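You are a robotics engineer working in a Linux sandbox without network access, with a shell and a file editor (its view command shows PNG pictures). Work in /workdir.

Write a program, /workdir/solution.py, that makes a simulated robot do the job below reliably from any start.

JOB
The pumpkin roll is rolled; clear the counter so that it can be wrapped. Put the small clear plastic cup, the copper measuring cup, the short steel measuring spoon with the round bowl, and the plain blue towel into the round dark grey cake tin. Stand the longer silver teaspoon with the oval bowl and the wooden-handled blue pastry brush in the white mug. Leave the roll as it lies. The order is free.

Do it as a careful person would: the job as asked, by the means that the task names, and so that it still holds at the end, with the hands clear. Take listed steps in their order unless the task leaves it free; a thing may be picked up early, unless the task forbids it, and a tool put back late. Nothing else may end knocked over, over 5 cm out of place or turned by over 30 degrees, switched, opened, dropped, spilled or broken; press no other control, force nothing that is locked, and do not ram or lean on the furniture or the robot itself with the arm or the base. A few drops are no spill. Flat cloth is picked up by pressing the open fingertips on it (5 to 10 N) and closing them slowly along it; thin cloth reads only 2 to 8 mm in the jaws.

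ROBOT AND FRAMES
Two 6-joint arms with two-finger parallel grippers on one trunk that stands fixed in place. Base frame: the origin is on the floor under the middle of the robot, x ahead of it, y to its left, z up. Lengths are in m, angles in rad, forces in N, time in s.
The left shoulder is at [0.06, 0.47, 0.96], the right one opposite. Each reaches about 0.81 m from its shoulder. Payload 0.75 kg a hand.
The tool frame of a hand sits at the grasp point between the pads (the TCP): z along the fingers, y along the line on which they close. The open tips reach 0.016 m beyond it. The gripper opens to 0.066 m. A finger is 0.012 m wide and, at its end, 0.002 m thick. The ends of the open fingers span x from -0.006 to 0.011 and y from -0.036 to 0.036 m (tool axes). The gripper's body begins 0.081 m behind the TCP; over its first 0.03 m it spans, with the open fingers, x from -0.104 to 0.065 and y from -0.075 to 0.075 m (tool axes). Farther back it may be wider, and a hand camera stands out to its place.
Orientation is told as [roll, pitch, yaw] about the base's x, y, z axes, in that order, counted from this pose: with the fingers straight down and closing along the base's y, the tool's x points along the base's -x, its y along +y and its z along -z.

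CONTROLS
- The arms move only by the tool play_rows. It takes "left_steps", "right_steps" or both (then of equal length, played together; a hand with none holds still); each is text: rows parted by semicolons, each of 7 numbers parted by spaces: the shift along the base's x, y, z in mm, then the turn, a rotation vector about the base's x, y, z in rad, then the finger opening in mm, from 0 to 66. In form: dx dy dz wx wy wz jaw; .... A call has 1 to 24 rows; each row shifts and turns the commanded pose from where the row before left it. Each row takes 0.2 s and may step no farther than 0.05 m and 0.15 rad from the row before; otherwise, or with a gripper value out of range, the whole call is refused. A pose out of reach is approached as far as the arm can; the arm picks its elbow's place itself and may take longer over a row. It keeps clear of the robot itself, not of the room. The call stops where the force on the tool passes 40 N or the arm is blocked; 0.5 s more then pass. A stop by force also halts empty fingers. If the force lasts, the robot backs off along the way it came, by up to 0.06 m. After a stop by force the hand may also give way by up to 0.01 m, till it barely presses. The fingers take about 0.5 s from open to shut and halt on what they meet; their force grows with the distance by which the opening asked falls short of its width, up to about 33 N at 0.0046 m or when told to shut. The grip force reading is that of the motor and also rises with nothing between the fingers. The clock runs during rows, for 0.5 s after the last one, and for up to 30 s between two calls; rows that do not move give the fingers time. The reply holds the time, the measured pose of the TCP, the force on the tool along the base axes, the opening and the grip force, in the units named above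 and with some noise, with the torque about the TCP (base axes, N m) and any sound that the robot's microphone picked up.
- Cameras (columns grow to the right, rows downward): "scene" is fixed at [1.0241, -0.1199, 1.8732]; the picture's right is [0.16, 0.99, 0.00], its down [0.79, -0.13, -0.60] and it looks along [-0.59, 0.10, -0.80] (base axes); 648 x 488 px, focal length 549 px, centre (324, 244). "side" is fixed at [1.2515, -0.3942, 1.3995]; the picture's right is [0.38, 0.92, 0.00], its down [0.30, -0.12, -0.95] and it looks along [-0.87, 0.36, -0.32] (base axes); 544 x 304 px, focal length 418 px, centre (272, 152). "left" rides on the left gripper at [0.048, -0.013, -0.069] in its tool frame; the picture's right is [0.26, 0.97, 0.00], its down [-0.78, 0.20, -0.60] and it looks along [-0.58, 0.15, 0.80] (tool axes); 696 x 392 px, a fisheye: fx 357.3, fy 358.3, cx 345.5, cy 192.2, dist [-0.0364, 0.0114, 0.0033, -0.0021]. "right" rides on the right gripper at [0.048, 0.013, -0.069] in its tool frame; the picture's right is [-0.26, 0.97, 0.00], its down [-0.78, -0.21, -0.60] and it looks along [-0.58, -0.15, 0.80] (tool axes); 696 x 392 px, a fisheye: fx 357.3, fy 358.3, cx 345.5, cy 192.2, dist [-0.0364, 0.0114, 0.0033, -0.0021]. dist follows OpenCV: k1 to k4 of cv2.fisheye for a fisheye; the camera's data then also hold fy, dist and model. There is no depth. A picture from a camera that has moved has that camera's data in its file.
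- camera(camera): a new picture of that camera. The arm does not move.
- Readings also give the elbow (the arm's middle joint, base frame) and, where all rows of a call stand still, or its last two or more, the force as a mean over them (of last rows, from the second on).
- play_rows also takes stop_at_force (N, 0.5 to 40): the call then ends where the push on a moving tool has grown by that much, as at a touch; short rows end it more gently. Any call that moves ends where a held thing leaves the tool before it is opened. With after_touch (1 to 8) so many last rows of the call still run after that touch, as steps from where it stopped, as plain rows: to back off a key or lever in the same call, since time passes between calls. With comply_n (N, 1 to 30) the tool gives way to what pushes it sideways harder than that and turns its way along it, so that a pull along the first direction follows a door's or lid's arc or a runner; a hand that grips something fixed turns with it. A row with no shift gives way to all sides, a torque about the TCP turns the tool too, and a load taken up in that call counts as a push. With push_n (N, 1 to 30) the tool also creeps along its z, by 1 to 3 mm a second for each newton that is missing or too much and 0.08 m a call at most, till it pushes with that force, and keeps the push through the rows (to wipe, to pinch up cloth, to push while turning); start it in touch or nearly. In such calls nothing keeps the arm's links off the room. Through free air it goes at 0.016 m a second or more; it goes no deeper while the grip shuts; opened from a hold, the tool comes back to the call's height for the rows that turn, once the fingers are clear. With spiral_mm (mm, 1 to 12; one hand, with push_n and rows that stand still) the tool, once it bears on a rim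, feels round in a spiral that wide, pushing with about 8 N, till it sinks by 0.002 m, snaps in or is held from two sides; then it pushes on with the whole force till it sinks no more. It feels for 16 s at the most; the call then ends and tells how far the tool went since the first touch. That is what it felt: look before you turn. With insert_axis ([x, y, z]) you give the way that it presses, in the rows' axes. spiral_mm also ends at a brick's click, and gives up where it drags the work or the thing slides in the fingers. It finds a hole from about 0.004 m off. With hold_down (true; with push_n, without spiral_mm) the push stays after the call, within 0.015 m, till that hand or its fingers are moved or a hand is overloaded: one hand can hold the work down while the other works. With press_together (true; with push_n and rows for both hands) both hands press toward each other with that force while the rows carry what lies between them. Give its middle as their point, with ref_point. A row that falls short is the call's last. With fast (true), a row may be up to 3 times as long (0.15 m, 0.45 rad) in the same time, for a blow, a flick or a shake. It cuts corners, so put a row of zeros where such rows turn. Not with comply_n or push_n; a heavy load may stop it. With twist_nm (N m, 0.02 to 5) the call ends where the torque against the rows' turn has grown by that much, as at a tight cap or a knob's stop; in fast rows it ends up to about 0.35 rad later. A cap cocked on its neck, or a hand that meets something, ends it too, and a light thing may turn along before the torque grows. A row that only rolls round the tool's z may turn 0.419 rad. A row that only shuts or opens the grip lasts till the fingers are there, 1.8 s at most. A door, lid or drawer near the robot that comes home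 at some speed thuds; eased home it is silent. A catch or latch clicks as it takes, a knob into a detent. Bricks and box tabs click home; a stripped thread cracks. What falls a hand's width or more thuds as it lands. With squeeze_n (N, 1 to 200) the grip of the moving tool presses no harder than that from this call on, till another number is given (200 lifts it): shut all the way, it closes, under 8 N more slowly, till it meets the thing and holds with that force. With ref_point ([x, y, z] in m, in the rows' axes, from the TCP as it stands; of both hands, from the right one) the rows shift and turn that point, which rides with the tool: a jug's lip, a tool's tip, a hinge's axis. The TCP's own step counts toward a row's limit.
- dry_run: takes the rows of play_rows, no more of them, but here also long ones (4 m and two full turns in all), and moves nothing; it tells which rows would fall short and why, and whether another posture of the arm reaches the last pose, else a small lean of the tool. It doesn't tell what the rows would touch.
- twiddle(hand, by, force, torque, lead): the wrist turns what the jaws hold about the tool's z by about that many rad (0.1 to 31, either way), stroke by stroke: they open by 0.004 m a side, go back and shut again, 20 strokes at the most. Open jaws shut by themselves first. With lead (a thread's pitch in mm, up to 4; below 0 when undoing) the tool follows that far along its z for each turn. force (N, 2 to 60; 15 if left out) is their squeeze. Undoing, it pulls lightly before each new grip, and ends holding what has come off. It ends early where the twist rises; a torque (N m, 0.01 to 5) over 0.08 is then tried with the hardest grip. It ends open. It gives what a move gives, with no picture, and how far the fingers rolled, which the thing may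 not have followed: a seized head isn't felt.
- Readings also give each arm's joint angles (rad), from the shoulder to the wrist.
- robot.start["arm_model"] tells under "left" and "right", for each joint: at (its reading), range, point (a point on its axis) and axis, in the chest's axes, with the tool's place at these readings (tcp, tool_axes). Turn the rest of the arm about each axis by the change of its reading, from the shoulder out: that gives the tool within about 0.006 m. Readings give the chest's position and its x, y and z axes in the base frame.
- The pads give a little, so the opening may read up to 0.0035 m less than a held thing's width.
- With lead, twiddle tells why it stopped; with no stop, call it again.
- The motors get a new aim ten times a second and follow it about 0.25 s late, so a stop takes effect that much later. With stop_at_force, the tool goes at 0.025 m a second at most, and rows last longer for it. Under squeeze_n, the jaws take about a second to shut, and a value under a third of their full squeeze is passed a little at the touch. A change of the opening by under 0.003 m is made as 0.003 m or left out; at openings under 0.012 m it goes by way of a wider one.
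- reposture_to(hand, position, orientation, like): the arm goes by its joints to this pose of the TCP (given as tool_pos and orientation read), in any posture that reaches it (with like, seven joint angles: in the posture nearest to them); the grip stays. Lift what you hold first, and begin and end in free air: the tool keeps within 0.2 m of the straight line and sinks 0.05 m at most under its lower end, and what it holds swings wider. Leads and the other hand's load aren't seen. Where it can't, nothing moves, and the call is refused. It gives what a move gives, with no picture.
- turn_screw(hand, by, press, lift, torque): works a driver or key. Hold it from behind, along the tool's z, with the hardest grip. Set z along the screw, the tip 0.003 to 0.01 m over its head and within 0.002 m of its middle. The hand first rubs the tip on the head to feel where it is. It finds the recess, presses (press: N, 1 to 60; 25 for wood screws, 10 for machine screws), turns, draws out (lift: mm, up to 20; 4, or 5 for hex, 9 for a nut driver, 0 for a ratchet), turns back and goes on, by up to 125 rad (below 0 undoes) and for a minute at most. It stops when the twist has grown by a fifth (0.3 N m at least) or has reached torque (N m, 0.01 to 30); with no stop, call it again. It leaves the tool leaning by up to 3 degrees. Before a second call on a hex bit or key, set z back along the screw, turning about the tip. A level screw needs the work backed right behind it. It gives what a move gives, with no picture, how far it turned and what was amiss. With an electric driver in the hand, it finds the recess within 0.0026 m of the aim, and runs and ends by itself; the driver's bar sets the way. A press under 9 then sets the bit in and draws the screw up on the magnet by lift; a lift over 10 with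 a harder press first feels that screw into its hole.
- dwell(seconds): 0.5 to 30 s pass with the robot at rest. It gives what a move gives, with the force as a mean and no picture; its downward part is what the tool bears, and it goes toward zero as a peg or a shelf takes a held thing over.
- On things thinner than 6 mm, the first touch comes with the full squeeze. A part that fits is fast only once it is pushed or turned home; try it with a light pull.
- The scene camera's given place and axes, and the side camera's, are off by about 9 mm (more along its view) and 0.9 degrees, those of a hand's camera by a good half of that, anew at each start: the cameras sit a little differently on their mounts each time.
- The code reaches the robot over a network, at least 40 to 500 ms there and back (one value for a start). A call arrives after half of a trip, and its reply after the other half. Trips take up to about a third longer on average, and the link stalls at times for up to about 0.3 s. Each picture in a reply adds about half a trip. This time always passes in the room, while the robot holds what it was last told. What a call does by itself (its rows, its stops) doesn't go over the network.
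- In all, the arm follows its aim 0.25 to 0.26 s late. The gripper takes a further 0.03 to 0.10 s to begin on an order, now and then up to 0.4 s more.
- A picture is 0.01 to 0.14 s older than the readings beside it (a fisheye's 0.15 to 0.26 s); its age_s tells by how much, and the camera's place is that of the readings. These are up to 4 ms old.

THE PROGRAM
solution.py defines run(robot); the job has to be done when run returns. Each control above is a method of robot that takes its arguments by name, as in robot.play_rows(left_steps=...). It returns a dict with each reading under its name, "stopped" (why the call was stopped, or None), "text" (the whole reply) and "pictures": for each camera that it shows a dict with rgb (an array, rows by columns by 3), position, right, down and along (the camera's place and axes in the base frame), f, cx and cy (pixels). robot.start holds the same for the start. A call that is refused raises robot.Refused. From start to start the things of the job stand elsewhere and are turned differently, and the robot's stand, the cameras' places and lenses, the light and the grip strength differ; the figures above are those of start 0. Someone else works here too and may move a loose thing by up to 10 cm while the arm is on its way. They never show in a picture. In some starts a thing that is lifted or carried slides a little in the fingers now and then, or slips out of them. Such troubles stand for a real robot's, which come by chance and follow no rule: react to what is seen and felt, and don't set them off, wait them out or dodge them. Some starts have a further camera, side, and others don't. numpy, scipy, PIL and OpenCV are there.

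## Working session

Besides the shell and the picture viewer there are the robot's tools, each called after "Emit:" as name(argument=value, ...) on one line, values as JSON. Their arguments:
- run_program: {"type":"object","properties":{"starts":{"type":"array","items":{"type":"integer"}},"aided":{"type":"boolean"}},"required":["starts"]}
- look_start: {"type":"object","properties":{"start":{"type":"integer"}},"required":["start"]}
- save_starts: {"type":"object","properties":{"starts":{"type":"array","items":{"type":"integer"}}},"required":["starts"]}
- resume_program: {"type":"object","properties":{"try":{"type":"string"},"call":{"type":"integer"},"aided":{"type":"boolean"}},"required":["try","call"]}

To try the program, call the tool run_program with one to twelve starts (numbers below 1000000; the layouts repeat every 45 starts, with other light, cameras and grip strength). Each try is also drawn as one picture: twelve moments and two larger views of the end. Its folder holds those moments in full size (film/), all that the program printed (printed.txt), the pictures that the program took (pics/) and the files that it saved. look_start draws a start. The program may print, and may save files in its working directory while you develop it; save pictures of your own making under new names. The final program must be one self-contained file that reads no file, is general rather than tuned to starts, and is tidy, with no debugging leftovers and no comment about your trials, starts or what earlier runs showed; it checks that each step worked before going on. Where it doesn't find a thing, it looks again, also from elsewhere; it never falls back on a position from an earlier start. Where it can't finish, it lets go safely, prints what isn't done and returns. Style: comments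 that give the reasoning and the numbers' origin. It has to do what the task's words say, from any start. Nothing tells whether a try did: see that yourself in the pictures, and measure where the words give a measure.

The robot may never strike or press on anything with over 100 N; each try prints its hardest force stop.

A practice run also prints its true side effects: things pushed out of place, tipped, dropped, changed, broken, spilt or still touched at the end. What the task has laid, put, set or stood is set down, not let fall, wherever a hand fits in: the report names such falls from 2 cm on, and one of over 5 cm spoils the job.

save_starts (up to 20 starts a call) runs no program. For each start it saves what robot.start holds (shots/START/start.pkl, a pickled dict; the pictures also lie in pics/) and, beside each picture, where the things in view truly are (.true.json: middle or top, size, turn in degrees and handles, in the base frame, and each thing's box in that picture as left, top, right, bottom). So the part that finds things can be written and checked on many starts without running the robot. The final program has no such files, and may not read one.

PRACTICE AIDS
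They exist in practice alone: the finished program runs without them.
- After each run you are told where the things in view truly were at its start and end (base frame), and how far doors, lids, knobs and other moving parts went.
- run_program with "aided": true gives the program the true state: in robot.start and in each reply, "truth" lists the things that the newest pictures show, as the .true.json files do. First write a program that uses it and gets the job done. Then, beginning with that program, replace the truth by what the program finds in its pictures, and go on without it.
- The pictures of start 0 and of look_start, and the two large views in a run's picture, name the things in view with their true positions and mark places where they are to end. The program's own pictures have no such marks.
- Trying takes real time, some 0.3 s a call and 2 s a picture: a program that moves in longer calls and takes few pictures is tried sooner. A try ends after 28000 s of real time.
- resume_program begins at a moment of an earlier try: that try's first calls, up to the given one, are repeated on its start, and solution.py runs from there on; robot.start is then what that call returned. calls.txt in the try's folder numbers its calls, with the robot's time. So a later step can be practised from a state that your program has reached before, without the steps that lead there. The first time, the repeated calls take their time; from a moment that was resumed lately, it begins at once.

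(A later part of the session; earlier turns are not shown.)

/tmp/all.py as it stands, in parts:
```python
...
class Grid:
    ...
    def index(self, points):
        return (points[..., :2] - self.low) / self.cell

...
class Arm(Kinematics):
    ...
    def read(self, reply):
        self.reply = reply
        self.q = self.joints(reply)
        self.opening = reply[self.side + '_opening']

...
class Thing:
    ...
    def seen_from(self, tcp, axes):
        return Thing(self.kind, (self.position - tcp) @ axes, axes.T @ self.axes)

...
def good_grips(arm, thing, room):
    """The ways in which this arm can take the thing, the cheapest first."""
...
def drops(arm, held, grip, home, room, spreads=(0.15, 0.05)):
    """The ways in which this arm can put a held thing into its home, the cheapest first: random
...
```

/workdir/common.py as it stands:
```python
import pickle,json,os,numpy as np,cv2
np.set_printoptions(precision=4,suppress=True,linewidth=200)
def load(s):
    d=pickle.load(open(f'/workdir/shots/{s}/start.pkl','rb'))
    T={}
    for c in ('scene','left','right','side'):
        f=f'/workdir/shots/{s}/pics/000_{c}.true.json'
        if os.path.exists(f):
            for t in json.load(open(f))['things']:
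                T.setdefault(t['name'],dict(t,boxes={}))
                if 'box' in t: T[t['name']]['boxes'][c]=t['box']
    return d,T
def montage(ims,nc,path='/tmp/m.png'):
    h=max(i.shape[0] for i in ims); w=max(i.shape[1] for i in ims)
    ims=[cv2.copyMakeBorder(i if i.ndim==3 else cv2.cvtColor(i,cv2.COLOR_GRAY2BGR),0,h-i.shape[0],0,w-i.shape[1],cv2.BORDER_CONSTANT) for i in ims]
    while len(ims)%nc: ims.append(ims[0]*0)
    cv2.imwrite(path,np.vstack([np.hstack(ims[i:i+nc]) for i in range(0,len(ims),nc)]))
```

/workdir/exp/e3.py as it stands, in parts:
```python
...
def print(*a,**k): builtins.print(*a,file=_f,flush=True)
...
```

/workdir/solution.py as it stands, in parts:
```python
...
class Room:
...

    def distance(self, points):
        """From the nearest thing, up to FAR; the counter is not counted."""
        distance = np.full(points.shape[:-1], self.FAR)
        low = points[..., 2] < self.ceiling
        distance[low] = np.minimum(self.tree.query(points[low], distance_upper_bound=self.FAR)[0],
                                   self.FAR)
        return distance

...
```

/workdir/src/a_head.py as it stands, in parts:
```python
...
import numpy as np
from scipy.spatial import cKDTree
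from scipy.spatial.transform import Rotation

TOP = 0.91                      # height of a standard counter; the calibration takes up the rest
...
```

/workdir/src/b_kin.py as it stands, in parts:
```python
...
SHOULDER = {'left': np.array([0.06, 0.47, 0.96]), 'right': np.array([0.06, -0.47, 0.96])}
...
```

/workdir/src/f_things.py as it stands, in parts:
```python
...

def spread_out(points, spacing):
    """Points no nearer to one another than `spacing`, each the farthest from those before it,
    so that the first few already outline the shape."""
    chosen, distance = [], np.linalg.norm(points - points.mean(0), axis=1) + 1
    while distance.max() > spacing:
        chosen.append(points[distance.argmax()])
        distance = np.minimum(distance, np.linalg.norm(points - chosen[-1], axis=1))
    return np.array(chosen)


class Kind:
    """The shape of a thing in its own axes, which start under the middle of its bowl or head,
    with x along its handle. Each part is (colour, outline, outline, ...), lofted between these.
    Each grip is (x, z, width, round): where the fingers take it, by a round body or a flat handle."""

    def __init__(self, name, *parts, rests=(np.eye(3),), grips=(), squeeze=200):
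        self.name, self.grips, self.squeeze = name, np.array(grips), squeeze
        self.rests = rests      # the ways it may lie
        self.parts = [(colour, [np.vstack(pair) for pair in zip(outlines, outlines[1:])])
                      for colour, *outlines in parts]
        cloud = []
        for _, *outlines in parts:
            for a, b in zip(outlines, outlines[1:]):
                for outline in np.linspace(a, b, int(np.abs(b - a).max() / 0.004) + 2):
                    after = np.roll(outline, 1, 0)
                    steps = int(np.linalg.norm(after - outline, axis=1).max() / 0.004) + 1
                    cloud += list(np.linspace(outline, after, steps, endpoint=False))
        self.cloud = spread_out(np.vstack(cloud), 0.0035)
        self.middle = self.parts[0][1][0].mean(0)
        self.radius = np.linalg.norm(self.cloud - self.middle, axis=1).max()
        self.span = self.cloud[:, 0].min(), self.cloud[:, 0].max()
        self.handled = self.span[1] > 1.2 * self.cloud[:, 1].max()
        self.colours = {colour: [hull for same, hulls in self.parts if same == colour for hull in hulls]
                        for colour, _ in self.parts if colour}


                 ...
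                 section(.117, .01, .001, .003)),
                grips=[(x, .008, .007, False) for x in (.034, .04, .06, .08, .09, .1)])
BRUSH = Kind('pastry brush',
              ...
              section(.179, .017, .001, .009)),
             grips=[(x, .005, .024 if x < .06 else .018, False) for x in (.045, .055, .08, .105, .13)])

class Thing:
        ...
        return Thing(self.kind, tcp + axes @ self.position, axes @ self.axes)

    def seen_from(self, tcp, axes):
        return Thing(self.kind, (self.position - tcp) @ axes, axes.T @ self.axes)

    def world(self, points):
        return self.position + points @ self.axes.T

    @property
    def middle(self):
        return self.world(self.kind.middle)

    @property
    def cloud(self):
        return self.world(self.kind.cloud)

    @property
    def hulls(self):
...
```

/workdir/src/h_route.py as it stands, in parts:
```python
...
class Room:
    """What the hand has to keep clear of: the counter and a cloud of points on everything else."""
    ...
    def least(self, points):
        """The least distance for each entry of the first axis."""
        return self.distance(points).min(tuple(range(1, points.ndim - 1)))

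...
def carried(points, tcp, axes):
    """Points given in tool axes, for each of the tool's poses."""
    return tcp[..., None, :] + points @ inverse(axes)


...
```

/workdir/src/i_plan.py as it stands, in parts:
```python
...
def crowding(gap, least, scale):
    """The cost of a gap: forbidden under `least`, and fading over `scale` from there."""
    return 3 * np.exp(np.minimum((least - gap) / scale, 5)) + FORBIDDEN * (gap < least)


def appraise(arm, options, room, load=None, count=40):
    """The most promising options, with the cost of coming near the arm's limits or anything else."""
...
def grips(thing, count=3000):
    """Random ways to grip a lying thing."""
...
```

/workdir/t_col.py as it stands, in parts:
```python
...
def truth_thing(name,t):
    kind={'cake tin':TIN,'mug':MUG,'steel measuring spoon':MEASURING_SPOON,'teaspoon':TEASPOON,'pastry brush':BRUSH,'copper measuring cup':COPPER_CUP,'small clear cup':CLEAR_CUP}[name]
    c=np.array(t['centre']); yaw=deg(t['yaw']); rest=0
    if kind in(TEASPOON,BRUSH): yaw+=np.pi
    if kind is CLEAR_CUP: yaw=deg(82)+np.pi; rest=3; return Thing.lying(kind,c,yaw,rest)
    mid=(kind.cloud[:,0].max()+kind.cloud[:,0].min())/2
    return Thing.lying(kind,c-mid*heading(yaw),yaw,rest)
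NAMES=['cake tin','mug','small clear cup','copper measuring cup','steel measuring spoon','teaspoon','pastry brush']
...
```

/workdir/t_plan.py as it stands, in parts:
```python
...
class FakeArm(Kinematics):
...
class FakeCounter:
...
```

```bash
cd /workdir && cat src/h_route.py src/i_plan.py && cat exp/e8.py t_plan.py dev.py
```

```text
# ---------------------------------------------------------------- keeping clear

class Room:
    """What the hand has to keep clear of: the counter and a cloud of points on everything else."""

    FAR = 0.035

    def __init__(self, clouds=(), floor=TOP):
        self.floor = floor
        self.tree = cKDTree(np.vstack([*clouds, np.zeros(3)]), balanced_tree=False)

    def distance(self, points, radius=0.0):
        """Of balls from the nearest thing, up to FAR; the counter is not counted."""
        distance = self.tree.query(points, eps=0.3, distance_upper_bound=self.FAR + radius)[0]
        return np.minimum(distance - radius, self.FAR)

    def least(self, points):
        """The least distance for each entry of the first axis."""
        return self.distance(points).min(tuple(range(1, points.ndim - 1)))

    def gap(self, points, radius=0.0):
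        """The least distance of each set of balls from the things and the counter."""
        return np.minimum(self.distance(points, radius), points[..., 2] - radius - self.floor).min(-1)

    def body_gap(self, arm, q):
        """The same for the forearm (35 mm thick about its axis) and the hand but its fingers."""
        elbow, wrist, tcp, axes = arm.chain(q)
        forearm = np.linspace(elbow, wrist, 8, axis=-2)
        return np.minimum(self.gap(forearm, 0.035), self.gap(carried(arm.palm, tcp, axes)))

    def whole_gap(self, arm, q, load=()):
        ends = np.vstack([finger_points(arm.opening), *load])
        return np.minimum(self.body_gap(arm, q), self.gap(carried(ends, *arm.pose(q))))


def carried(points, tcp, axes):
    """Points given in tool axes, for each of the tool's poses."""
    return tcp[..., None, :] + points @ inverse(axes)


def route(arm, goal, room, load=()):
    """Joint waypoints to `goal` that keep 30 mm clear, or as much as the two ends allow."""
    shoulder_up = np.array([0, -1.0, 0, 0, 0, 0])       # lifts the hand about 0.6 m a rad
    lifts = sorted(zip(*combinations(*[(0, .07, .14, .22, .32, .45)] * 2)), key=sum)
    for first, last in lifts:
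        path = np.array([arm.q, arm.q + first * shoulder_up, goal + last * shoulder_up, goal])
        dense = densify(path, 0.03)
        gap = room.whole_gap(arm, dense, load)
        gone = np.r_[0, np.cumsum(np.linalg.norm(np.diff(arm.pose(dense)[0], axis=0), axis=1))]
        needed = np.minimum(gap[0] + 0.2 * gone, gap[-1] + 0.2 * gone[-1] - 0.2 * gone)
        if (gap >= np.minimum(needed - 0.004, 0.03)).all():
            return path[1:]
    raise Trouble('no free way for the arm')


def visibility(view, clear, points):
    pixels = np.round(view.project(points)).astype(int)
    return clear[np.clip(pixels[..., 1], 0, len(clear) - 1),
                 np.clip(pixels[..., 0], 0, clear.shape[1] - 1)]


def best_view(arm, spots, earlier, room, distance, roll=None, screens=()):
    """Joint angles from which the hand's camera adds the most to the `earlier` views of `spots`.

    `screens` are tall things that must not stand in the way; `roll` asks for a wrist angle.
    """
    random, count = np.random.default_rng(len(earlier)), 5000
    lens = arm.lens
    lens.opening = arm.opening
    lens.place()
    lens_tcp, lens_axes = arm.pose(lens.q)
    # The picture is free of the fingers from its top edge down to about row 120.
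    eye, ray = lens.mount[0], lens.mount[1] @ lens.rays(np.array([lens.centre[0], 95]))
    target = spots[random.integers(len(spots), size=count)]
    outward = np.arctan2(*(target - SHOULDER[arm.side]).T[1::-1])
    axes = tool_axes(outward + random.uniform(-1.6, 1.6, count), random.uniform(-.3, 1.1, count),
                     random.uniform(-np.pi, np.pi, count))
    tcp = target - apply(axes, eye + ray * distance * random.uniform(1, 1.5, (count, 1)))
    q = arm.solve(tcp, axes)
    usable = (slack(q) > 0.05) & ((axes @ ray)[:, 2] < -0.55)
    if roll is not None:
        usable &= np.abs(q[:, 5] - roll) < 0.6
    tcp, axes, q = (a[usable][:400] for a in (tcp, axes, q))
    sight = spots - (tcp + axes @ eye)[:, None]
    length, sight = np.linalg.norm(sight, axis=-1), unit(sight)
    worth = (visibility(lens, lens.unblocked(), lens_tcp + (spots - tcp[:, None]) @ axes @ lens_axes.T)
             * np.maximum(-sight[..., 2], 0) * np.minimum(1, distance / length))
    for thing in screens:
        size = thing.kind.cloud.max(0)
        for height in size[2] / 2, size[2]:
            passing = spots + sight * ((TOP + height - spots[:, 2]) / sight[..., 2])[..., None]
            worth *= np.linalg.norm((passing - thing.middle)[..., :2], axis=-1) > size[1]
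    for view in earlier:
        # A second look is worth little from the same side and more from another.
        before = unit(spots - view.position)
        near = np.linalg.norm(spots - view.position, axis=-1) < 1.7 * distance
        apart = 1 - np.exp(-((sight - before) ** 2).sum(-1) / 0.2)
        worth *= np.where(near & (visibility(view, view.unblocked(), spots) > 0),
                          0.25 + 0.45 * apart, 1)
    worth = worth.mean(1) / (1 + 0.05 * np.abs(q - arm.q).max(1))
    for i in np.argsort(-worth):
        if worth[i] > 0 and room.whole_gap(arm, q[i]) > 0.03:
            return q[i]
    raise Trouble('no place to look from')



# ---------------------------------------------------------------- planning

RANDOM = np.random.default_rng(0)
FORBIDDEN = 50          # a cost; an easy move costs 1 to 3
MUG_DEPTH = MUG_RIM - MUG_FLOOR
REST_LEAN = 0.65        # a utensil that lies across the mug, from the foot of the wall to the rim


class Options:
    """Arrays that describe many ways to grip or set down a thing: the tool's pose (tcp, axes),
    the way from there `back` to where the hand hovers, the fingers' `opening` and a `cost`."""

    def __init__(self, **arrays):
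        self.__dict__.update(arrays)

    def __len__(self):
        return len(self.cost)

    def __getitem__(self, index):
        return Options(**{name: array[index] for name, array in vars(self).items()})

    def best(self, count, limit=FORBIDDEN):
        order = np.argsort(self.cost)[:count]
        return self[order[self.cost[order] < limit]]


def crowding(gap, least, scale):
    """The cost of a gap: forbidden under `least`, and fading over `scale` from there."""
    return 3 * np.exp(np.minimum((least - gap) / scale, 5)) + FORBIDDEN * (gap < least)


def appraise(arm, options, room, load=None, count=40):
    """The most promising options, with the cost of coming near the arm's limits or anything else."""
    shares = np.array([0, 0.15, 0.35, 0.65, 1])[:, None, None]
    options = options[options.cost < FORBIDDEN]
    options.q = arm.solve(options.tcp + shares * options.back, options.axes).swapaxes(0, 1)
    options.cost = options.cost + crowding(slack(options.q).min(1), 0.01, 0.06)
    options = options.best(60 * count)

    def touching(options, stations, few):
        """The hand arrives within about 3 mm; the clouds' spacing hides 2 mm more of a load."""
        pose = arm.pose(options.q[:, stations])
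        fingers = finger_points(options.opening)[:, None, ::7 if few else 1]
        cost = crowding(room.least(carried(fingers, *pose)), 0.003, 0.004)
        if load is not None:
            cost += crowding(room.least(carried(load[:30 if few else None], *pose)), 0.005, 0.004)
        return cost

    # A first sifting by a few points saves most of the work.
    options = options[np.argsort(options.cost + touching(options, [0], True))[:8 * count]]
    options.cost += crowding(room.body_gap(arm, options.q[:, 0]), 0.004, 0.008)
    options = options[np.argsort(options.cost + touching(options, [0, 2, 3], True))[:count]]
    options.cost += touching(options, range(5), False)
    options.cost += crowding(room.body_gap(arm, options.q[:, 2:]).min(1), 0.004, 0.002)
    return options.best(count, np.inf)


def grips(thing, count=3000):
    """Random ways to grip a lying thing."""
    x, z, width, is_round = thing.kind.grips[RANDOM.integers(len(thing.kind.grips), size=count)].T
    point = thing.world(np.stack([x, 0 * x, z], -1))
    # The fingers close across a handle. Round a round body they may turn freely about its axis,
    # and on a cup that lies on its side they may close askew, up to across its corners.
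    turn, skew = RANDOM.uniform(-1, 1, (2, count)) * is_round
    on_side = abs(thing.axes[2, 2]) < 0.7
    azimuth = (thing.yaw + np.pi * RANDOM.integers(2, size=count)
               + (0.8 * skew if on_side else np.pi / 2 * turn))
    pitch, roll = RANDOM.uniform(-1.08, 1.08, count), 0.55 * turn * on_side
    axes = about(2, azimuth) @ about(0, roll) @ about(1, pitch) @ DOWN
    width += 0.01 * np.abs(skew) * on_side
    opening = np.minimum(width + 0.02, OPEN)
    # The thing lies 13 mm behind the fingertips if the counter allows. These stay 3 mm above it,
    # but for a flat handle they are aimed 1 mm into it, so that they surely touch.
    tcp = point - axes @ (0.0025, 0, 0.003)
    lowest = carried(finger_points(opening, [.016]), tcp, axes)[..., 2].min(1)
    raised = np.maximum(thing.level + np.where(is_round, 0.003, -0.001) - lowest, 0)
    tcp[:, 2] += raised
    slanted = RANDOM.integers(2, size=(count, 1))
    back = 0.06 * unit(unit(UP - axes[:, 2:, 1] * axes[..., 1]) - slanted * axes[..., 2])
    cost = (0.8 * pitch ** 2 + 3 * roll ** 2 + on_side * (1.5 * skew ** 2 + (raised / 0.003) ** 2)
            + 0.2 * slanted[:, 0] + 0.5 * (1 - is_round)
            + 3 * np.linalg.norm(point - thing.cloud.mean(0), axis=1))
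    return Options(tcp=tcp, axes=axes, back=back, opening=opening, cost=cost, point=point, width=width)


def good_grips(arm, thing, room):
    """The ways in which this arm can take the thing, the cheapest first."""
    options = appraise(arm, grips(thing), room, count=120)
    # The open fingers must not come down on the thing itself.
    fingers = carried(finger_points(options.opening)[:, None], *arm.pose(options.q[:, :3]))
    options.cost += crowding(Room([thing.cloud]).least(fingers), 0.003, 0.002)
    return options.best(len(options))


def into_tin(choices, arm, held, grip, tin):
    """Ways to set a held thing down on the floor of the tin, one for each row of choices."""
    count = len(choices)
    # The rim is in the way of a slanted hand, so the hand rights itself partly and the thing tips.
    righted = np.arccos(np.clip(-grip.axes[2, 2], -1, 1)) * np.abs(choices[:, :1])
    axes = (about(2, np.pi * choices[:, 1])
            @ rot(righted * unit(np.cross(UP, grip.axes[:, 2]) + (1e-9, 0, 0))) @ grip.axes)
    cloud = np.vstack([held.cloud[:80], finger_points(grip.opening, [.016])]) @ inverse(axes)
    offset = 0.07 * choices[:, 2:5] * (1, 1, 0)
    tcp = tin.middle + offset
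    tcp[:, 2] = TIN_FLOOR + 0.002 - cloud[..., 2].min(1)
    # Things go to the wall, and rather to the far one, which suits a slanted hand. That leaves
    # room for the next ones.
    cost = (1.5 * righted[:, 0] ** 2 + 3 - 30 * np.linalg.norm(offset, axis=1)
            - 10 * offset @ unit(tin.middle - SHOULDER[arm.side]))
    cost[np.linalg.norm((offset[:, None] + cloud)[..., :2], axis=-1).max(1) > TIN_INSIDE - 0.005] = np.inf
    return Options(tcp=tcp, axes=axes, back=np.tile(UP * (TIN_RIM - TIN_FLOOR + 0.025), (count, 1)),
                   opening=np.full(count, min(grip.width + 0.012, OPEN)), cost=cost)


def standing(kind, end, foot, top, spin):
    """Position and axes of a utensil whose head (end = 1) or handle (end = -1) stands at `foot`
    and which leans from there through `top`."""
    x, y, z = np.moveaxis(top - foot, -1, 0)
    azimuth, lean = np.arctan2(y, x), np.arctan2(np.hypot(x, y), z)
    axes = about(2, azimuth) @ about(1, lean) @ about(2, spin - azimuth) @ about(1, -end * np.pi / 2)
    return foot - axes @ (kind.span[end < 0], 0, 0.005), axes


def lower_end(held):
    """The end of a held utensil that lies farther from the fingers goes down."""
    return 1 if -held.position @ held.axes[:, 0] > np.mean(held.kind.span) else -1


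def into_mug(choices, arm, held, grip, mug):
    """Ways to stand a held utensil on the floor of the mug, one for each row of choices."""
    count, end = len(choices), lower_end(held)
    offsets = 0.028 * choices[:, :4].reshape(-1, 2, 2)
    foot, top = (np.c_[mug.middle[:2] + offsets[:, i], np.full(count, z)]
                 for i, z in enumerate((MUG_FLOOR + 0.007, MUG_RIM)))
    position, turned = standing(held.kind, end, foot, top, np.pi * choices[:, 4])
    axes = turned @ held.axes.T
    cloud = carried(held.kind.cloud[:60], position - mug.middle * (1, 1, 0), turned)
    wall = MUG_INSIDE - (np.linalg.norm(cloud[..., :2], axis=-1) * (cloud[..., 2] < MUG_RIM)).max(1)
    # Let go, it sinks against the rim; the less it has to sink the better.
    lever = np.abs(held.kind.cloud[:, 0].mean() - held.kind.span[end < 0])
    sinking = lever * (unit(top - foot)[:, 2] - np.cos(REST_LEAN))
    cost = (sinking / 0.01) ** 2 + 2 * np.maximum(axes[:, 2, 2] + 0.4, 0)
    cost[wall < 0.005] = np.inf
    # The foot comes in halfway between the two and goes on toward the wall as it sinks.
    return Options(tcp=position - axes @ held.position, axes=axes, cost=cost,
                   back=1.3 * (top - foot) * (0.5, 0.5, 1), opening=np.full(count, grip.width + 0.016))


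def drops(arm, held, grip, home, room, spreads=(0.15, 0.05)):
    """The ways in which this arm can put a held thing into its home, the cheapest first: random
    ones, and then others ever nearer to the best of them."""
    choices = RANDOM.uniform(-1, 1, (3000 if home.kind is TIN else 12000, 5))
    for spread in *spreads, 0:
        options = (into_tin if home.kind is TIN else into_mug)(choices, arm, held, grip, home)
        options.choices = choices
        options = appraise(arm, options, room, held.cloud)
        if not len(options):
            break
        best = options.choices[:5]
        choices = np.vstack([best, RANDOM.choice(best, 600) + RANDOM.normal(0, spread, (600, 5))])
    return options.best(1)


def direct_plan(arms, thing, home, room, tries=5):
    """The cheapest arm and grip that take the thing straight to its home: (cost, arm, grip)."""
    best = np.inf, None, None
    for arm in arms:
        if np.linalg.norm(home.middle - SHOULDER[arm.side]) > 0.8:
            continue
        options = good_grips(arm, thing, room)
        for _ in range(tries):
            if not len(options) or options.cost[0] + 2 > best[0]:
                break
            grip = options[0]
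            ways = drops(arm, thing.seen_from(grip.tcp, grip.axes), grip, home, room, [0.12])
            if len(ways) and grip.cost + ways.cost[0] < best[0]:
                best = grip.cost + ways.cost[0], arm, grip
            # The next one to be tried has to differ in place or direction.
            options = options[(np.linalg.norm(options.point - grip.point, axis=1) > 0.015)
                              | (np.linalg.norm(options.axes - grip.axes, axis=(1, 2)) > 0.45)]
    return best


def onto_counter(options, thing, target):
    """These grips, moved along with the thing to the target."""
    turn = target.axes @ thing.axes.T
    moved = options[:]
    moved.tcp = target.position + (options.tcp - thing.position) @ turn.T + 0.002 * UP
    moved.axes, moved.back = turn @ options.axes, options.back @ turn.T
    moved.index = np.arange(len(options))
    return moved


def free_places(thing, counter, room, count=2500):
    """Random places where the thing would lie on bare counter, 25 mm clear of everything."""
    spots = counter.grid.at(np.argwhere(counter.bare))
    for spot in spots[RANDOM.integers(len(spots), size=count)]:
        target = Thing.lying(thing.kind, spot, RANDOM.uniform(-np.pi, np.pi), thing.rest)
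        cloud = target.cloud[:40]
        cells = np.round(counter.grid.index(cloud)).astype(int)
        if counter.bare[tuple(np.clip(cells, 0, np.array(counter.bare.shape) - 1).T)].all() \
                and room.distance(cloud).min() > 0.025:
            yield target


def relay_plan(arms, thing, home, room, counter, tries=6):
    """An arm and grip that lay the thing down where the arm nearest to its home can go on with
    it: (cost of both moves, arm, grip, place)."""
    taker = min(arms, key=lambda arm: np.linalg.norm(home.middle - SHOULDER[arm.side]))
    givers = {arm: good_grips(arm, thing, room).best(60) for arm in arms}
    best = np.inf, None, None, None
    # With the fingers straight down an arm reaches 0.58 m.
    for target in sorted(free_places(thing, counter, room), key=lambda target: abs(
            np.linalg.norm(target.cloud.mean(0) - SHOULDER[taker.side]) - 0.56)):
        ways = [(way.cost[0], arm, options[way.index[0]]) for arm, options in givers.items()
                for way in [appraise(arm, onto_counter(options, thing, target), room, count=8).best(1)] if len(way)]
        if ways:
            cost, arm, grip = min(ways, key=lambda way: way[0])
            cost += direct_plan([taker], target, home, room, 3)[0]
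            if cost < best[0]:
                best = cost, arm, grip, target
            tries -= 1 if np.isfinite(cost) else 0.25
            if tries <= 0:
                break
    return best
import pickle
np.set_printoptions(precision=1,suppress=True,linewidth=200)
def dump(v): return dict(rgb=v.rgb,focal=v.focal,centre=v.centre,dist=v.dist,position=v.position,axes=v.axes,side=v.arm and v.arm.side,q=getattr(v,'q',None),opening=getattr(v,'opening',None),tool=v.arm and v.arm.pose(v.q),errors=v.arm and v.arm.errors)
def patch(x,y,n=.03): return np.stack(combinations(np.arange(*x,n),np.arange(*y,n),[TOP]),-1)
def run(robot):
    out=open('out.txt','w'); P=lambda *a: print(*a,file=out,flush=True)
    T={t['name']:t for t in robot.start['truth']}
    L,R=arms=[Arm(robot,'left'),Arm(robot,'right')]; V=[]
    home={a:a.solve(np.array([.30,.42 if a is L else -.40,1.17]),DOWN) for a in arms}
    room=Room(floor=TOP+.1)
    for a in arms: a.follow(route(a,home[a],room))
    r=robot.camera(camera='scene'); S=View(r['pictures']['scene']); T.update({t['name']:t for t in r['truth']})
    for a,spots in (L,patch((.36,.70),(-.1,.3))),(R,patch((.42,.72),(-.28,.12))):
        for roll in (0,1.3,2.5,.6,-1.3,-2.5,-.6):
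            a.follow(route(a,best_view(a,spots,[v for v in V if v.arm is a],room,.24,roll),room)); V.append(a.picture())
        a.follow(route(a,home[a],room))
    P('cal',calibrate(arms,[S]+V),L.errors*1000,R.errors*1000)
    r=robot.camera(camera='scene'); S2=View(r['pictures']['scene']); S2.nudge=S.nudge; S2.place(); T2=dict(T); T2.update({t['name']:t for t in r['truth']})
    D=dict(scene=dump(S),scene2=dump(S2),survey=[dump(v) for v in V],close=[],truth=T,truth2=T2)
    for name in ('plain tea towel','small clear cup','steel measuring spoon','teaspoon','pastry brush','mug'):
        a=R if name in('mug','pastry brush') else L; seen=[]
        if name=='pastry brush': L.follow(route(L,home[L],room))
        t=T2[name]; c=np.array(t['centre']); h=t.get('size',[.16,.16])
        spots=c+np.stack(combinations(np.linspace(-.6,.6,7)*h[0],np.linspace(-.6,.6,3)*h[1],[0]),-1)@about(2,deg(t.get('yaw',0))).T
        for k in range(2):
            a.follow(route(a,best_view(a,spots,seen,room,.19),room)); P(name,(a.pose(a.q)[0]-a.pose(a.goal)[0])*1000)
            a.read(robot.dwell(seconds=.8)); r=robot.camera(camera=a.side); seen.append(View(r['pictures'][a.side],a))
            T2=dict(T2); T2.update({t['name']:t for t in r['truth']})
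            D['close'].append(dict(dump(seen[-1]),name=name,truth=T2))
    R.follow(route(R,home[R],room)); D['towel']=[]
    def snap(tag):
        r=robot.camera(camera='scene'); v=View(r['pictures']['scene']); v.nudge=S.nudge; v.place()
        t={t['name']:t for t in r['truth']}; P(tag,L.pose(L.q)[0]*1000,L.opening,L.reply['left_grasp_force'],L.reply['stopped'],{k:x for k,x in t.get('plain tea towel',{}).items() if k in('centre','top_z','lies_open')})
        D['towel']+=[dict(dump(v),tag=tag),dict(dump(L.picture()),tag=tag)]
        if 'side' in robot.start['pictures']: D['towel'].append(dict(dump(View(robot.camera(camera='side')['pictures']['side'])),tag='side'+tag))
        return t
    t=snap('before'); c=np.array(t.get('plain tea towel',T2['plain tea towel'])['centre']); tin=np.array(t['cake tin']['centre'])
    mode=int(robot.start['pictures']['scene']['f'])%2; P('mode',mode)
    axes=tool_axes(0,0,mode*np.pi/2)
    q=L.solve(np.r_[c[:2],TOP+.07],axes)
    L.follow([L.solve(np.r_[c[:2],TOP+.17],axes),q]); L.follow(L.line(q,np.r_[c[:2],TOP+.026]),step=.012)
    z=np.zeros(3)
    L.play([(z,z,OPEN)]*8,push_n=7); P('pressed',L.pose(L.q)[0]*1000,L.reply['text'][:200].replace(chr(10),' '))
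    L.play([(z,z,OPEN)]*2+[(z,z,j) for j in np.linspace(OPEN,0,17)[1:]]+[(z,z,0)]*4,push_n=7); L.jaw=0; L.aim=None; snap('pinched')
    L.follow(L.line(L.q,np.r_[c[:2],TOP+.14]),step=.02); snap('half')
    L.follow(L.line(L.goal,np.r_[c[:2],TOP+.3],tool_axes(0,.6,mode*np.pi/2)),step=.02); snap('up')
    L.follow(L.line(L.goal,np.r_[tin[:2],TOP+.3]),step=.02); snap('over')
    L.follow(L.line(L.goal,np.r_[tin[:2],TOP+.17],tool_axes(0,.2,mode*np.pi/2)),step=.015); snap('lower')
    L.follow(L.line(L.goal,np.r_[tin[:2],TOP+.05],tool_axes(0,0,mode*np.pi/2)),step=.015); snap('down')
    L.set_jaw(.04); L.follow(L.line(L.goal,np.r_[tin[:2],TOP+.17]),step=.02); L.set_jaw(OPEN); snap('left')
    L.follow([home[L]]); snap('end')
    pickle.dump(D,open('data.pkl','wb'))
from t_col import *
from common import load
class FakeArm(Kinematics):
    def __init__(s,side): super().__init__(side); s.palm=np.vstack(palm_parts(side)); s.opening=OPEN
class FakeCounter:
    def __init__(s,T):
        s.grid=Grid((0.2,-0.9),(1.0,1.0),0.008); d=np.array(T['cake tin']['centre'])-(.505,.3,0); p=s.grid.points()-d
        x,y=p[...,0],p[...,1]
        s.bare=(x>np.interp(y,[-.15,0.0],[.52,.345])+.016)&(x<.76)&(y>-.26)&(y<.2)
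        s.cloud=np.vstack([box((.53,.59),(-.34,-.28),(.91,.96),.01),box((.725,.775),(-.275,-.225),(.91,.99),.01),box((.815,.885),(-.285,-.215),(.91,1.11),.01),box((.4,.66),(.63,.73),(.91,.99),.01)])+d*(1,1,0)
def describe(g,th):
    return 'tilt %2d x %.3f gap-cost %.1f'%(np.degrees(np.arccos(-g.axes[2,2])),(g.point-th.position)@th.axes[:,0],g.cost)
if __name__=='__main__':
  arms=[FakeArm('left'),FakeArm('right')]
  for s in map(int,sys.argv[1:]):
    d,T=load(s); W={n:truth_thing(n,T[n]) for n in NAMES}; C=FakeCounter(T); extra=[]; print('start',s)
    for n in ['small clear cup','copper measuring cup','steel measuring spoon','teaspoon','pastry brush']:
        th=W.pop(n); home=W['mug' if n in('teaspoon','pastry brush') else 'cake tin']; t0=time.time()
        if os.environ.get('MUG') and home.kind is TIN: continue
        room=Room([t.cloud for t in W.values()]+[C.cloud]+extra)
        cost,arm,g=direct_plan(arms,th,home,room); o='  %-14s %.1f '%(th.kind.name[:14],cost)
        if arm: o+=arm.side+' '+describe(g,th)
        if cost>float(os.environ.get("TH",9)):
            c2,a2,g2,target=relay_plan(arms,th,home,room,C); o+=' RELAY %.1f'%c2
            if a2:
                o+=' %s %s -> %s %d'%(a2.side,describe(g2,th),target.middle[:2].round(2),np.degrees(target.yaw)); th=target; cost,arm,g=direct_plan(arms,th,home,room)
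                if arm: o+=' then '+arm.side+' '+describe(g,th)
        if arm:
            held=th.seen_from(g.tcp,g.axes); w=drops(arm,held,g,home,room)
            if len(w):
                w=w[0]; put=held.carried(w.tcp,w.axes)
                if home.kind is MUG:
                    e=lower_end(held); u=unit(put.axes[:,0]*e*(1,1,0)); m=home.middle*(1,1,0)
                    extra.append(Thing(th.kind,*standing(th.kind,e,m-.032*u+UP*(MUG_FLOOR+.003),m+.031*u+UP*MUG_RIM,np.arctan2(u[1],u[0]))).cloud); o+=' end %d'%e
                else: extra.append(put.cloud)
                o+=' | drop %.1f tilt %d lean %d off %s'%(w.cost,np.degrees(np.arccos(-w.axes[2,2])),np.degrees(np.arccos(abs(put.axes[2,0]))) if home.kind is MUG else np.degrees(np.arccos(np.clip(put.axes[2]@th.axes[2],-1,1))),(put.cloud.mean(0)-home.middle)[:2].round(3))
        print(o,'%.1fs'%(time.time()-t0))
import sys,pickle,time,glob,json,os
_src=''.join(open(f).read() for f in sorted(glob.glob('/workdir/src/[a-z]_*.py')))
open('/tmp/all.py','w').write(_src)
exec(compile(_src,'/tmp/all.py','exec'))
from common import montage
np.set_printoptions(precision=3,suppress=True,linewidth=200)
class _A: pass
def undump(d):
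    v=View.__new__(View); v.__dict__.update(d); v.arm=None; v.screens=()
    if d.get('side'):
        v.arm=_A(); v.arm.side=d['side']
    return v
def crop(v,c,half,up,size=260):
    """virtual pinhole looking at c"""
    z=unit(c-v.position); x=unit(np.cross(z,up)); y=np.cross(z,x)
    g=np.linspace(-half,half,size); P=c+g[None,:,None]*x+g[:,None,None]*y
    im=cv2.remap(v.rgb[...,::-1],v.project(P).astype(np.float32),None,cv2.INTER_CUBIC).copy()
    dist=np.linalg.norm(c-v.position)
    def proj(Q):
        d=Q-v.position; return (np.stack([d@x,d@y],-1)*(dist/(d@z))[...,None]/half+1)*(size-1)/2
    return im,proj
```

View /workdir/start0/pics/000_scene.png

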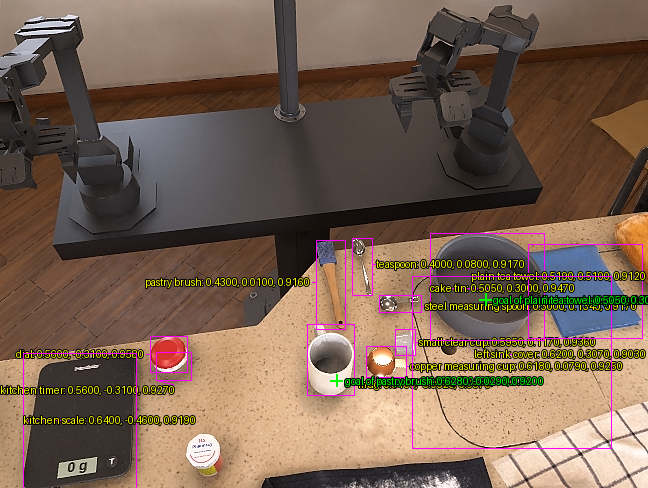

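```bash
cd /workdir && cp -r src src_v1 && python - <<'E'
import re
def sub(f,a,b,n=1):
    s=open(f).read(); assert a in s,(f,a); open(f,'w').write(s.replace(a,b,n))
sub('src/a_head.py','from scipy.spatial import cKDTree\n','from scipy.ndimage import distance_transform_edt, map_coordinates\n')
sub('src/f_things.py','''def spread_out(points, spacing):
    """Points no nearer to one another than `spacing`, each the farthest from those before it,
    so that the first few already outline the shape."""
    chosen, distance = [], np.linalg.norm(points - points.mean(0), axis=1) + 1
    while distance.max() > spacing:
''','''def spread_out(points, count):
    """Some of the points, each the farthest from those before it, so that the first few already
    outline the shape."""
    chosen, distance = [], np.linalg.norm(points - points.mean(0), axis=1) + 1
    for _ in range(count):
''')
sub('src/f_things.py','''class Kind:
''','''class Field:
    """A table of the distance from a cloud of balls of this radius."""

    REACH = 0.07

    def __init__(self, cloud, cell, radius=0.0):
        self.cell, self.low = cell, cloud.min(0) - self.REACH - radius
        self.size = cloud.max(0) + self.REACH + radius - self.low
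        empty = np.ones((self.size / cell).astype(int) + 2, bool)
        empty[tuple(np.round((cloud - self.low) / cell).astype(int).T)] = False
        self.table = np.float32(distance_transform_edt(empty) * cell - radius)

    def distance(self, points):
        points = points - self.low
        inside = (points > 0) & (points < self.size)
        inside = inside[..., 0] & inside[..., 1] & inside[..., 2]
        distance = np.full(inside.shape, self.REACH)
        distance[inside] = map_coordinates(self.table, points[inside].T / self.cell, order=1)
        return distance


class Kind:
''')
sub('src/f_things.py','''        cloud = []
        for _, *outlines in parts:
            for a, b in zip(outlines, outlines[1:]):
                for outline in np.linspace(a, b, int(np.abs(b - a).max() / 0.004) + 2):
                    after = np.roll(outline, 1, 0)
                    steps = int(np.linalg.norm(after - outline, axis=1).max() / 0.004) + 1
                    cloud += list(np.linspace(outline, after, steps, endpoint=False))
        self.cloud = spread_out(np.vstack(cloud), 0.0035)
''','''        surface = []
        for _, *outlines in parts:
            for a, b in zip(outlines, outlines[1:]):
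                for outline in np.linspace(a, b, int(np.abs(b - a).max() / 0.002) + 2):
                    after = np.roll(outline, 1, 0)
                    steps = int(np.linalg.norm(after - outline, axis=1).max() / 0.002) + 1
                    surface += list(np.linspace(outline, after, steps, endpoint=False))
        self.cloud, self.field = spread_out(np.vstack(surface), 250), Field(np.vstack(surface), 0.002)
''')
sub('src/f_things.py','''    @property
    def middle(self):''','''    def distance(self, points):
        return self.kind.field.distance((points - self.position) @ self.axes)

    @property
    def middle(self):''')
s=open('src/h_route.py').read()
a=s.index('class Room:'); b=s.index('    def least(self')
s=s[:a]+'''class Room:
    """What the hand has to keep clear of: the counter, `firm` shapes, and `loose` ones that a
    thing in the hand may nudge aside."""

    FAR = 0.035

    def __init__(self, firm=(), loose=(), floor=TOP):
        self.firm, self.loose, self.floor = list(firm), list(loose), floor

    def distance(self, points, radius=0.0):
        """Of balls from the nearest shape, up to FAR; the counter is not counted."""
        distance = np.full(points.shape[:-1], self.FAR)
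        for shape in self.firm + self.loose:
            distance = np.minimum(distance, shape.distance(points) - radius)
        return distance

'''+s[b:]
open('src/h_route.py','w').write(s)
sub('src/i_plan.py','''            cost += crowding(room.least(carried(load[:30 if few else None], *pose)), 0.005, 0.004)
''','''            points = carried(load[:40 if few else None], *pose)
            cost += crowding(Room(room.firm).least(points), 0.004, 0.003)
            cost += 8 * np.exp(-Room(room.loose).least(points) / 0.004)
''')
sub('src/i_plan.py','Room([thing.cloud])','Room([thing])')
sub('t_plan.py',"room=Room([t.cloud for t in W.values()]+[C.cloud]+extra)","room=Room([*W.values(),Field(C.cloud,.008)],extra)")
sub('t_plan.py',"np.arctan2(u[1],u[0]))).cloud)","np.arctan2(u[1],u[0]))))")
sub('t_plan.py',"extra.append(put.cloud)","extra.append(put)")
E
time python -c "import dev"; TH=10 timeout 500 python -m cProfile -o /tmp/prof t_plan.py 0 3 4 6; python -c "
import pstats; pstats.Stats('/tmp/prof').sort_stats('tottime').print_stats(14)" | cut -c1-150 | tail -22
```

```text
start 0
  clear cup      5.9 left tilt 27 x 0.000 gap-cost 4.1 | drop 1.7 tilt 14 lean 13 off [ 0.032 -0.037] 1.0s
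  copper cup     3.5 left tilt 42 x 0.000 gap-cost 1.5 | drop 1.9 tilt 23 lean 19 off [0.025 0.043] 1.0s
  measuring spoo 4.0 left tilt 11 x 0.000 gap-cost 0.7 | drop 3.0 tilt 3 lean 8 off [-0.025 -0.024] 3.0s
  teaspoon       inf  RELAY 17.9 right tilt 46 x 0.034 gap-cost 3.0 -> [ 0.57 -0.24] 12 then right tilt 34 x 0.100 gap-cost 1.3 end 1 | drop 5.5 tilt 106 lean 26 off [-0.016  0.   ] 17.2s
  pastry brush   8.9 right tilt 28 x 0.055 gap-cost 0.9 end -1 | drop 7.6 tilt 75 lean 17 off [ 0.017 -0.021] 1.5s
start 3
  clear cup      3.3 left tilt 18 x 0.000 gap-cost 1.7 | drop 1.9 tilt 15 lean 2 off [ 0.048 -0.018] 0.8s
  copper cup     3.6 left tilt 33 x 0.000 gap-cost 1.4 | drop 2.3 tilt 21 lean 11 off [-0.035 -0.03 ] 1.2s
  measuring spoo 3.0 left tilt  0 x 0.000 gap-cost 0.2 | drop 3.0 tilt 0 lean 0 off [-0.004  0.034] 2.2s
  teaspoon       inf  RELAY 7.7 right tilt 42 x 0.080 gap-cost 1.3 -> [ 0.5  -0.13] 138 then left tilt 34 x 0.090 gap-cost 1.2 end 1 | drop 2.0 tilt 78 lean 23 off [-0.005  0.011] 14.1s
  pastry brush   8.1 right tilt 17 x 0.055 gap-cost 0.7 end -1 | drop 8.4 tilt 85 lean 21 off [ 0.026 -0.018] 1.9s
start 4
  clear cup      3.4 left tilt 11 x 0.000 gap-cost 1.3 | drop 2.3 tilt 10 lean 0 off [ 0.039 -0.006] 1.1s
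  copper cup     3.5 left tilt 27 x 0.000 gap-cost 1.2 | drop 2.3 tilt 22 lean 5 off [-0.036 -0.03 ] 1.5s
  measuring spoo 3.5 left tilt  4 x 0.000 gap-cost 0.2 | drop 3.4 tilt 2 lean 2 off [-0.021  0.034] 2.8s
  teaspoon       inf  RELAY 3.5 left tilt  0 x 0.040 gap-cost 0.7 -> [0.44 0.12] -167 then right tilt 39 x 0.100 gap-cost 1.8 end 1 | drop 0.9 tilt 65 lean 24 off [-0.002 -0.01 ] 8.2s
  pastry brush   12.2 left tilt  9 x 0.105 gap-cost 0.8 RELAY 12.2 left tilt 20 x 0.055 gap-cost 0.8 -> [0.5  0.03] 172 then left tilt 17 x 0.055 gap-cost 0.8 end -1 | drop 7.4 tilt 95 lean 19 off [0.011 0.027] 9.8s
start 6
  clear cup      8.1 left tilt 46 x 0.000 gap-cost 5.9 | drop 2.1 tilt 16 lean 30 off [0.052 0.001] 0.8s
  copper cup     5.1 left tilt 54 x 0.000 gap-cost 3.0 | drop 2.0 tilt 35 lean 18 off [-0.025 -0.048] 0.6s
  measuring spoo 4.4 left tilt 25 x 0.000 gap-cost 1.4 | drop 3.1 tilt 21 lean 3 off [-0.01   0.041] 1.1s
  teaspoon       inf  RELAY 5.5 right tilt 14 x 0.040 gap-cost 0.9 -> [ 0.47 -0.14] 11 then right tilt 22 x 0.090 gap-cost 1.4 end 1 | drop 2.7 tilt 82 lean 29 off [0.009 0.007] 17.8s
  pastry brush   8.2 right tilt  1 x 0.055 gap-cost 0.6 end -1 | drop 8.2 tilt 91 lean 20 off [-0.008 -0.03 ] 1.3s
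         5311445 function calls (5294135 primitive calls) in 91.177 seconds

   Ordered by: internal time
   List reduced from 2319 to 14 due to restriction <14>

   ncalls  tottime  percall  cumtime  percall filename:lineno(function)
   107365   24.729    0.000   51.391    0.000 /tmp/all.py:616(distance)
   107365   23.150    0.000   23.150    0.000 {built-in method scipy.ndimage._nd_image.geometric_transform}
    92043    8.976    0.000   43.502    0.000 /tmp/all.py:716(distance)
     7678    5.603    0.001    5.673    0.001 /tmp/all.py:976(carried)
    59119    5.052    0.000    5.052    0.000 {method 'reduce' of 'numpy.ufunc' objects}
    49405    1.654    0.000    1.856    0.000 /tmp/all.py:34(about)
     1058    1.620    0.002    2.596    0.002 /tmp/all.py:99(backward)
    17128    1.535    0.000   62.081    0.004 /tmp/all.py:950(distance)
      471    1.399    0.003   12.001    0.025 /tmp/all.py:1178(into_mug)
       27    1.035    0.038    1.035    0.038 {built-in method scipy.ndimage._nd_image.euclidean_feature_transform}
     3490    1.006    0.000    1.263    0.000 /tmp/all.py:441(finger_points)


real	0m2.270s
user	0m1.868s
sys	0m0.443s
```

```bash
cd /workdir && cat > t_tea.py <<'E'
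from t_plan import *
arms=[FakeArm('left'),FakeArm('right')]
for s in map(int,sys.argv[2:]):
    d,T=load(s); W={n:truth_thing(n,T[n]) for n in NAMES}; C=FakeCounter(T); n=sys.argv[1]
    for k in ['small clear cup','copper measuring cup','steel measuring spoon']: W.pop(k)
    th=W.pop(n); home=W['mug']; room=Room([*W.values(),Field(C.cloud,.008)])
    o='%2d %s yaw %4d mug %s'%(s,th.middle[:2].round(2),np.degrees(th.yaw),home.middle[:2].round(2))
    for arm in arms:
        g=good_grips(arm,th,room); o+=' | %s d %.2f n %3d'%(arm.side[0],np.linalg.norm(home.middle-SHOULDER[arm.side]),len(g))
        if not len(g): continue
        x=(g.point-th.position)@th.axes[:,0]; g=g[np.maximum(x-th.kind.span[0],th.kind.span[1]-x)>.1]; res=[]
        for _ in range(8):
            if not len(g): break
            gr=g[0]; w=drops(arm,th.seen_from(gr.tcp,gr.axes),gr,home,room,[.12])
            res.append('%.0f'%(gr.cost+w.cost[0]) if len(w) else '-')
            g=g[(np.linalg.norm(g.point-gr.point,axis=1)>.015)|(np.linalg.norm(g.axes-gr.axes,axis=(1,2))>.45)]
        o+=' '+','.join(res)
    print(o)
E
timeout 550 python -u t_tea.py teaspoon $(seq 0 19)
```

```text
 0 [0.35 0.08] yaw    0 mug [ 0.63 -0.03] | l d 0.76 n 120  | r d 0.72 n  66 -,-
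 1 [0.35 0.08] yaw    0 mug [ 0.59 -0.16] | l d 0.83 n 120  | r d 0.62 n  69 -,-
 2 [0.4  0.08] yaw    0 mug [ 0.63 -0.07] | l d 0.79 n 120  | r d 0.69 n   8 
 3 [0.34 0.07] yaw   68 mug [ 0.59 -0.12] | l d 0.79 n 120  | r d 0.63 n 120 -,-
 4 [0.3  0.13] yaw    0 mug [ 0.58 -0.08] | l d 0.75 n 120  | r d 0.65 n   0
 5 [0.39 0.09] yaw  221 mug [ 0.54 -0.17] | l d 0.80 n 120  | r d 0.56 n 120 2,2,2
 6 [ 0.39 -0.04] yaw    2 mug [ 0.65 -0.2 ] | l d 0.89 n 120 -,- | r d 0.65 n 120 -
 7 [0.3  0.03] yaw    0 mug [ 0.49 -0.22] | l d 0.81 n 120  | r d 0.50 n 120 
 8 [0.38 0.06] yaw  146 mug [ 0.57 -0.14] | l d 0.80 n 120 - | r d 0.61 n   0
 9 [0.38 0.03] yaw  143 mug [ 0.58 -0.15] | l d 0.81 n 120 - | r d 0.61 n   0
10 [0.46 0.07] yaw   99 mug [ 0.66 -0.12] | l d 0.84 n 120 -,- | r d 0.70 n   2 
11 [0.36 0.14] yaw   36 mug [ 0.61 -0.12] | l d 0.81 n 120  | r d 0.65 n  54 
12 [0.35 0.08] yaw    0 mug [ 0.65 -0.09] | l d 0.81 n 120 -,- | r d 0.70 n  36 -,-
13 [0.35 0.03] yaw    0 mug [ 0.65 -0.16] | l d 0.86 n 120  | r d 0.67 n 120 
14 [0.39 0.12] yaw   69 mug [ 0.55 -0.04] | l d 0.71 n 120  | r d 0.65 n  83 -
15 [ 0.3  -0.07] yaw    0 mug [ 0.58 -0.2 ] | l d 0.85 n 120 - | r d 0.59 n 120 
16 [0.35 0.03] yaw    0 mug [ 0.55 -0.13] | l d 0.78 n 120  | r d 0.59 n 120 
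17 [0.38 0.02] yaw  126 mug [ 0.58 -0.17] | l d 0.82 n 120 - | r d 0.60 n 120 -
18 [0.3  0.03] yaw    0 mug [ 0.55 -0.26] | l d 0.88 n 120  | r d 0.53 n 120 
19 [ 0.31 -0.07] yaw   45 mug [ 0.53 -0.25] | l d 0.86 n 112  | r d 0.52 n 120 2
```

```bash
cd /workdir && python - <<'E'
def sub(f,a,b,n=1):
    s=open(f).read(); assert a in s,(f,a); open(f,'w').write(s.replace(a,b,n))
sub('src/i_plan.py','''def grips(thing, count=3000):
    """Random ways to grip a lying thing."""
''','''def grips(thing):
    """Random ways to grip a lying thing."""
    count = 4000 if thing.kind.grips[:, 3].any() else 500
''')
sub('src/i_plan.py','appraise(arm, grips(thing), room, count=120)','appraise(arm, grips(thing), room, count=300)')
sub('src/f_things.py','(.034, .04, .06, .08, .09, .1)','(.04, .08, .09, .1)')
sub('src/f_things.py','(.045, .055, .08, .105, .13)','(.045, .055, .095, .115, .135)')
E
timeout 550 python -u t_tea.py teaspoon $(seq 0 19); timeout 550 python -u t_tea.py "pastry brush" $(seq 0 9)
```

```text
 0 [0.35 0.08] yaw    0 mug [ 0.63 -0.03] | l d 0.76 n 229 4,8,4,3,-,-,-,- | r d 0.72 n   8 -
 1 [0.35 0.08] yaw    0 mug [ 0.59 -0.16] | l d 0.83 n 253 -,-,-,-,-,-,-,- | r d 0.62 n  12 -
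 2 [0.4  0.08] yaw    0 mug [ 0.63 -0.07] | l d 0.79 n 198 -,8,-,-,-,-,-,- | r d 0.69 n   1 
 3 [0.34 0.07] yaw   68 mug [ 0.59 -0.12] | l d 0.79 n 269 6,-,-,-,-,4,-,4 | r d 0.63 n  42 -,-
 4 [0.3  0.13] yaw    0 mug [ 0.58 -0.08] | l d 0.75 n 300 6,4,7,-,3,3,4,3 | r d 0.65 n   0
 5 [0.39 0.09] yaw  221 mug [ 0.54 -0.17] | l d 0.80 n 300 -,7,7,6,5,4,-,- | r d 0.56 n 191 2,2,2,2,2,2,3,5
 6 [ 0.39 -0.04] yaw    2 mug [ 0.65 -0.2 ] | l d 0.89 n  21 -,- | r d 0.65 n 145 -,-,4,5,-,-
 7 [0.3  0.03] yaw    0 mug [ 0.49 -0.22] | l d 0.81 n 222 -,-,-,-,-,-,-,- | r d 0.50 n 140 -,-,8,-
 8 [0.38 0.06] yaw  146 mug [ 0.57 -0.14] | l d 0.80 n 300 -,5,4,3,-,-,-,3 | r d 0.61 n   0
 9 [0.38 0.03] yaw  143 mug [ 0.58 -0.15] | l d 0.81 n 298 -,-,-,6,4,5,-,- | r d 0.61 n   0
10 [0.46 0.07] yaw   99 mug [ 0.66 -0.12] | l d 0.84 n 141 -,-,-,-,-,-,-,- | r d 0.70 n   0
11 [0.36 0.14] yaw   36 mug [ 0.61 -0.12] | l d 0.81 n 282 -,-,-,-,-,-,-,- | r d 0.65 n   5 
12 [0.35 0.08] yaw    0 mug [ 0.65 -0.09] | l d 0.81 n 248 -,-,-,-,-,-,-,- | r d 0.70 n   6 -
13 [0.35 0.03] yaw    0 mug [ 0.65 -0.16] | l d 0.86 n 172 -,-,-,-,-,-,-,- | r d 0.67 n  82 -,-,-,-
14 [0.39 0.12] yaw   69 mug [ 0.55 -0.04] | l d 0.71 n 294 4,3,2,-,3,-,4,3 | r d 0.65 n  16 
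15 [ 0.3  -0.07] yaw    0 mug [ 0.58 -0.2 ] | l d 0.85 n  54 -,-,- | r d 0.59 n 278 2,2,-,2,2,3,3,-
16 [0.35 0.03] yaw    0 mug [ 0.55 -0.13] | l d 0.78 n 177 -,-,-,-,-,-,-,- | r d 0.59 n 106 -,-,-,-
17 [0.38 0.02] yaw  126 mug [ 0.58 -0.17] | l d 0.82 n 122 -,-,-,8,-,9 | r d 0.60 n  64 -,-,-,-
18 [0.3  0.03] yaw    0 mug [ 0.55 -0.26] | l d 0.88 n 214 -,-,-,-,-,-,-,- | r d 0.53 n 133 -,-,10,7,-,-
19 [ 0.31 -0.07] yaw   45 mug [ 0.53 -0.25] | l d 0.86 n  27 -,- | r d 0.52 n 156 3,2,-,6,-,-,-,5
 0 [0.35 0.01] yaw  360 mug [ 0.63 -0.03] | l d 0.76 n 141 4,4,-,-,-,-,4,- | r d 0.72 n 118 4,4,-,-,-,-,-,4
 1 [0.35 0.01] yaw  360 mug [ 0.59 -0.16] | l d 0.83 n 136 8,-,-,-,7,-,-,- | r d 0.62 n 109 4,4,-,-,-,-,9,4
 2 [0.4  0.01] yaw  360 mug [ 0.63 -0.07] | l d 0.79 n 101 4,4,-,-,-,-,-,5 | r d 0.69 n  75 4,4,-,-,-,-,-,6
 3 [0.3  0.01] yaw  360 mug [ 0.59 -0.12] | l d 0.79 n 214 -,-,-,-,7,5,-,- | r d 0.63 n 152 5,6,5,7,4,4,9,-
 4 [0.51 0.01] yaw  165 mug [ 0.58 -0.08] | l d 0.75 n 186 4,-,4,6,4,4,4,4 | r d 0.65 n  17 5,5,5,-
 5 [ 0.3  -0.04] yaw  360 mug [ 0.54 -0.17] | l d 0.80 n 100 4,5,-,-,-,-,4,- | r d 0.56 n 245 3,3,3,3,3,4,3,4
 6 [ 0.35 -0.09] yaw    0 mug [ 0.65 -0.2 ] | l d 0.89 n   0 | r d 0.65 n 187 3,3,3,4,3,4,5,15
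 7 [ 0.3  -0.04] yaw  360 mug [ 0.49 -0.22] | l d 0.81 n 115 5,4,-,-,-,-,-,- | r d 0.50 n 235 3,3,3,3,3,3,3,3
 8 [ 0.39 -0.02] yaw  356 mug [ 0.57 -0.14] | l d 0.80 n  49 4,4,-,-,-,-,- | r d 0.61 n 128 4,4,10,7,-,-,9,-
 9 [ 0.3  -0.04] yaw  360 mug [ 0.58 -0.15] | l d 0.81 n 106 4,5,-,-,-,7,-,- | r d 0.61 n 229 3,3,3,3,3,3,4,4
```

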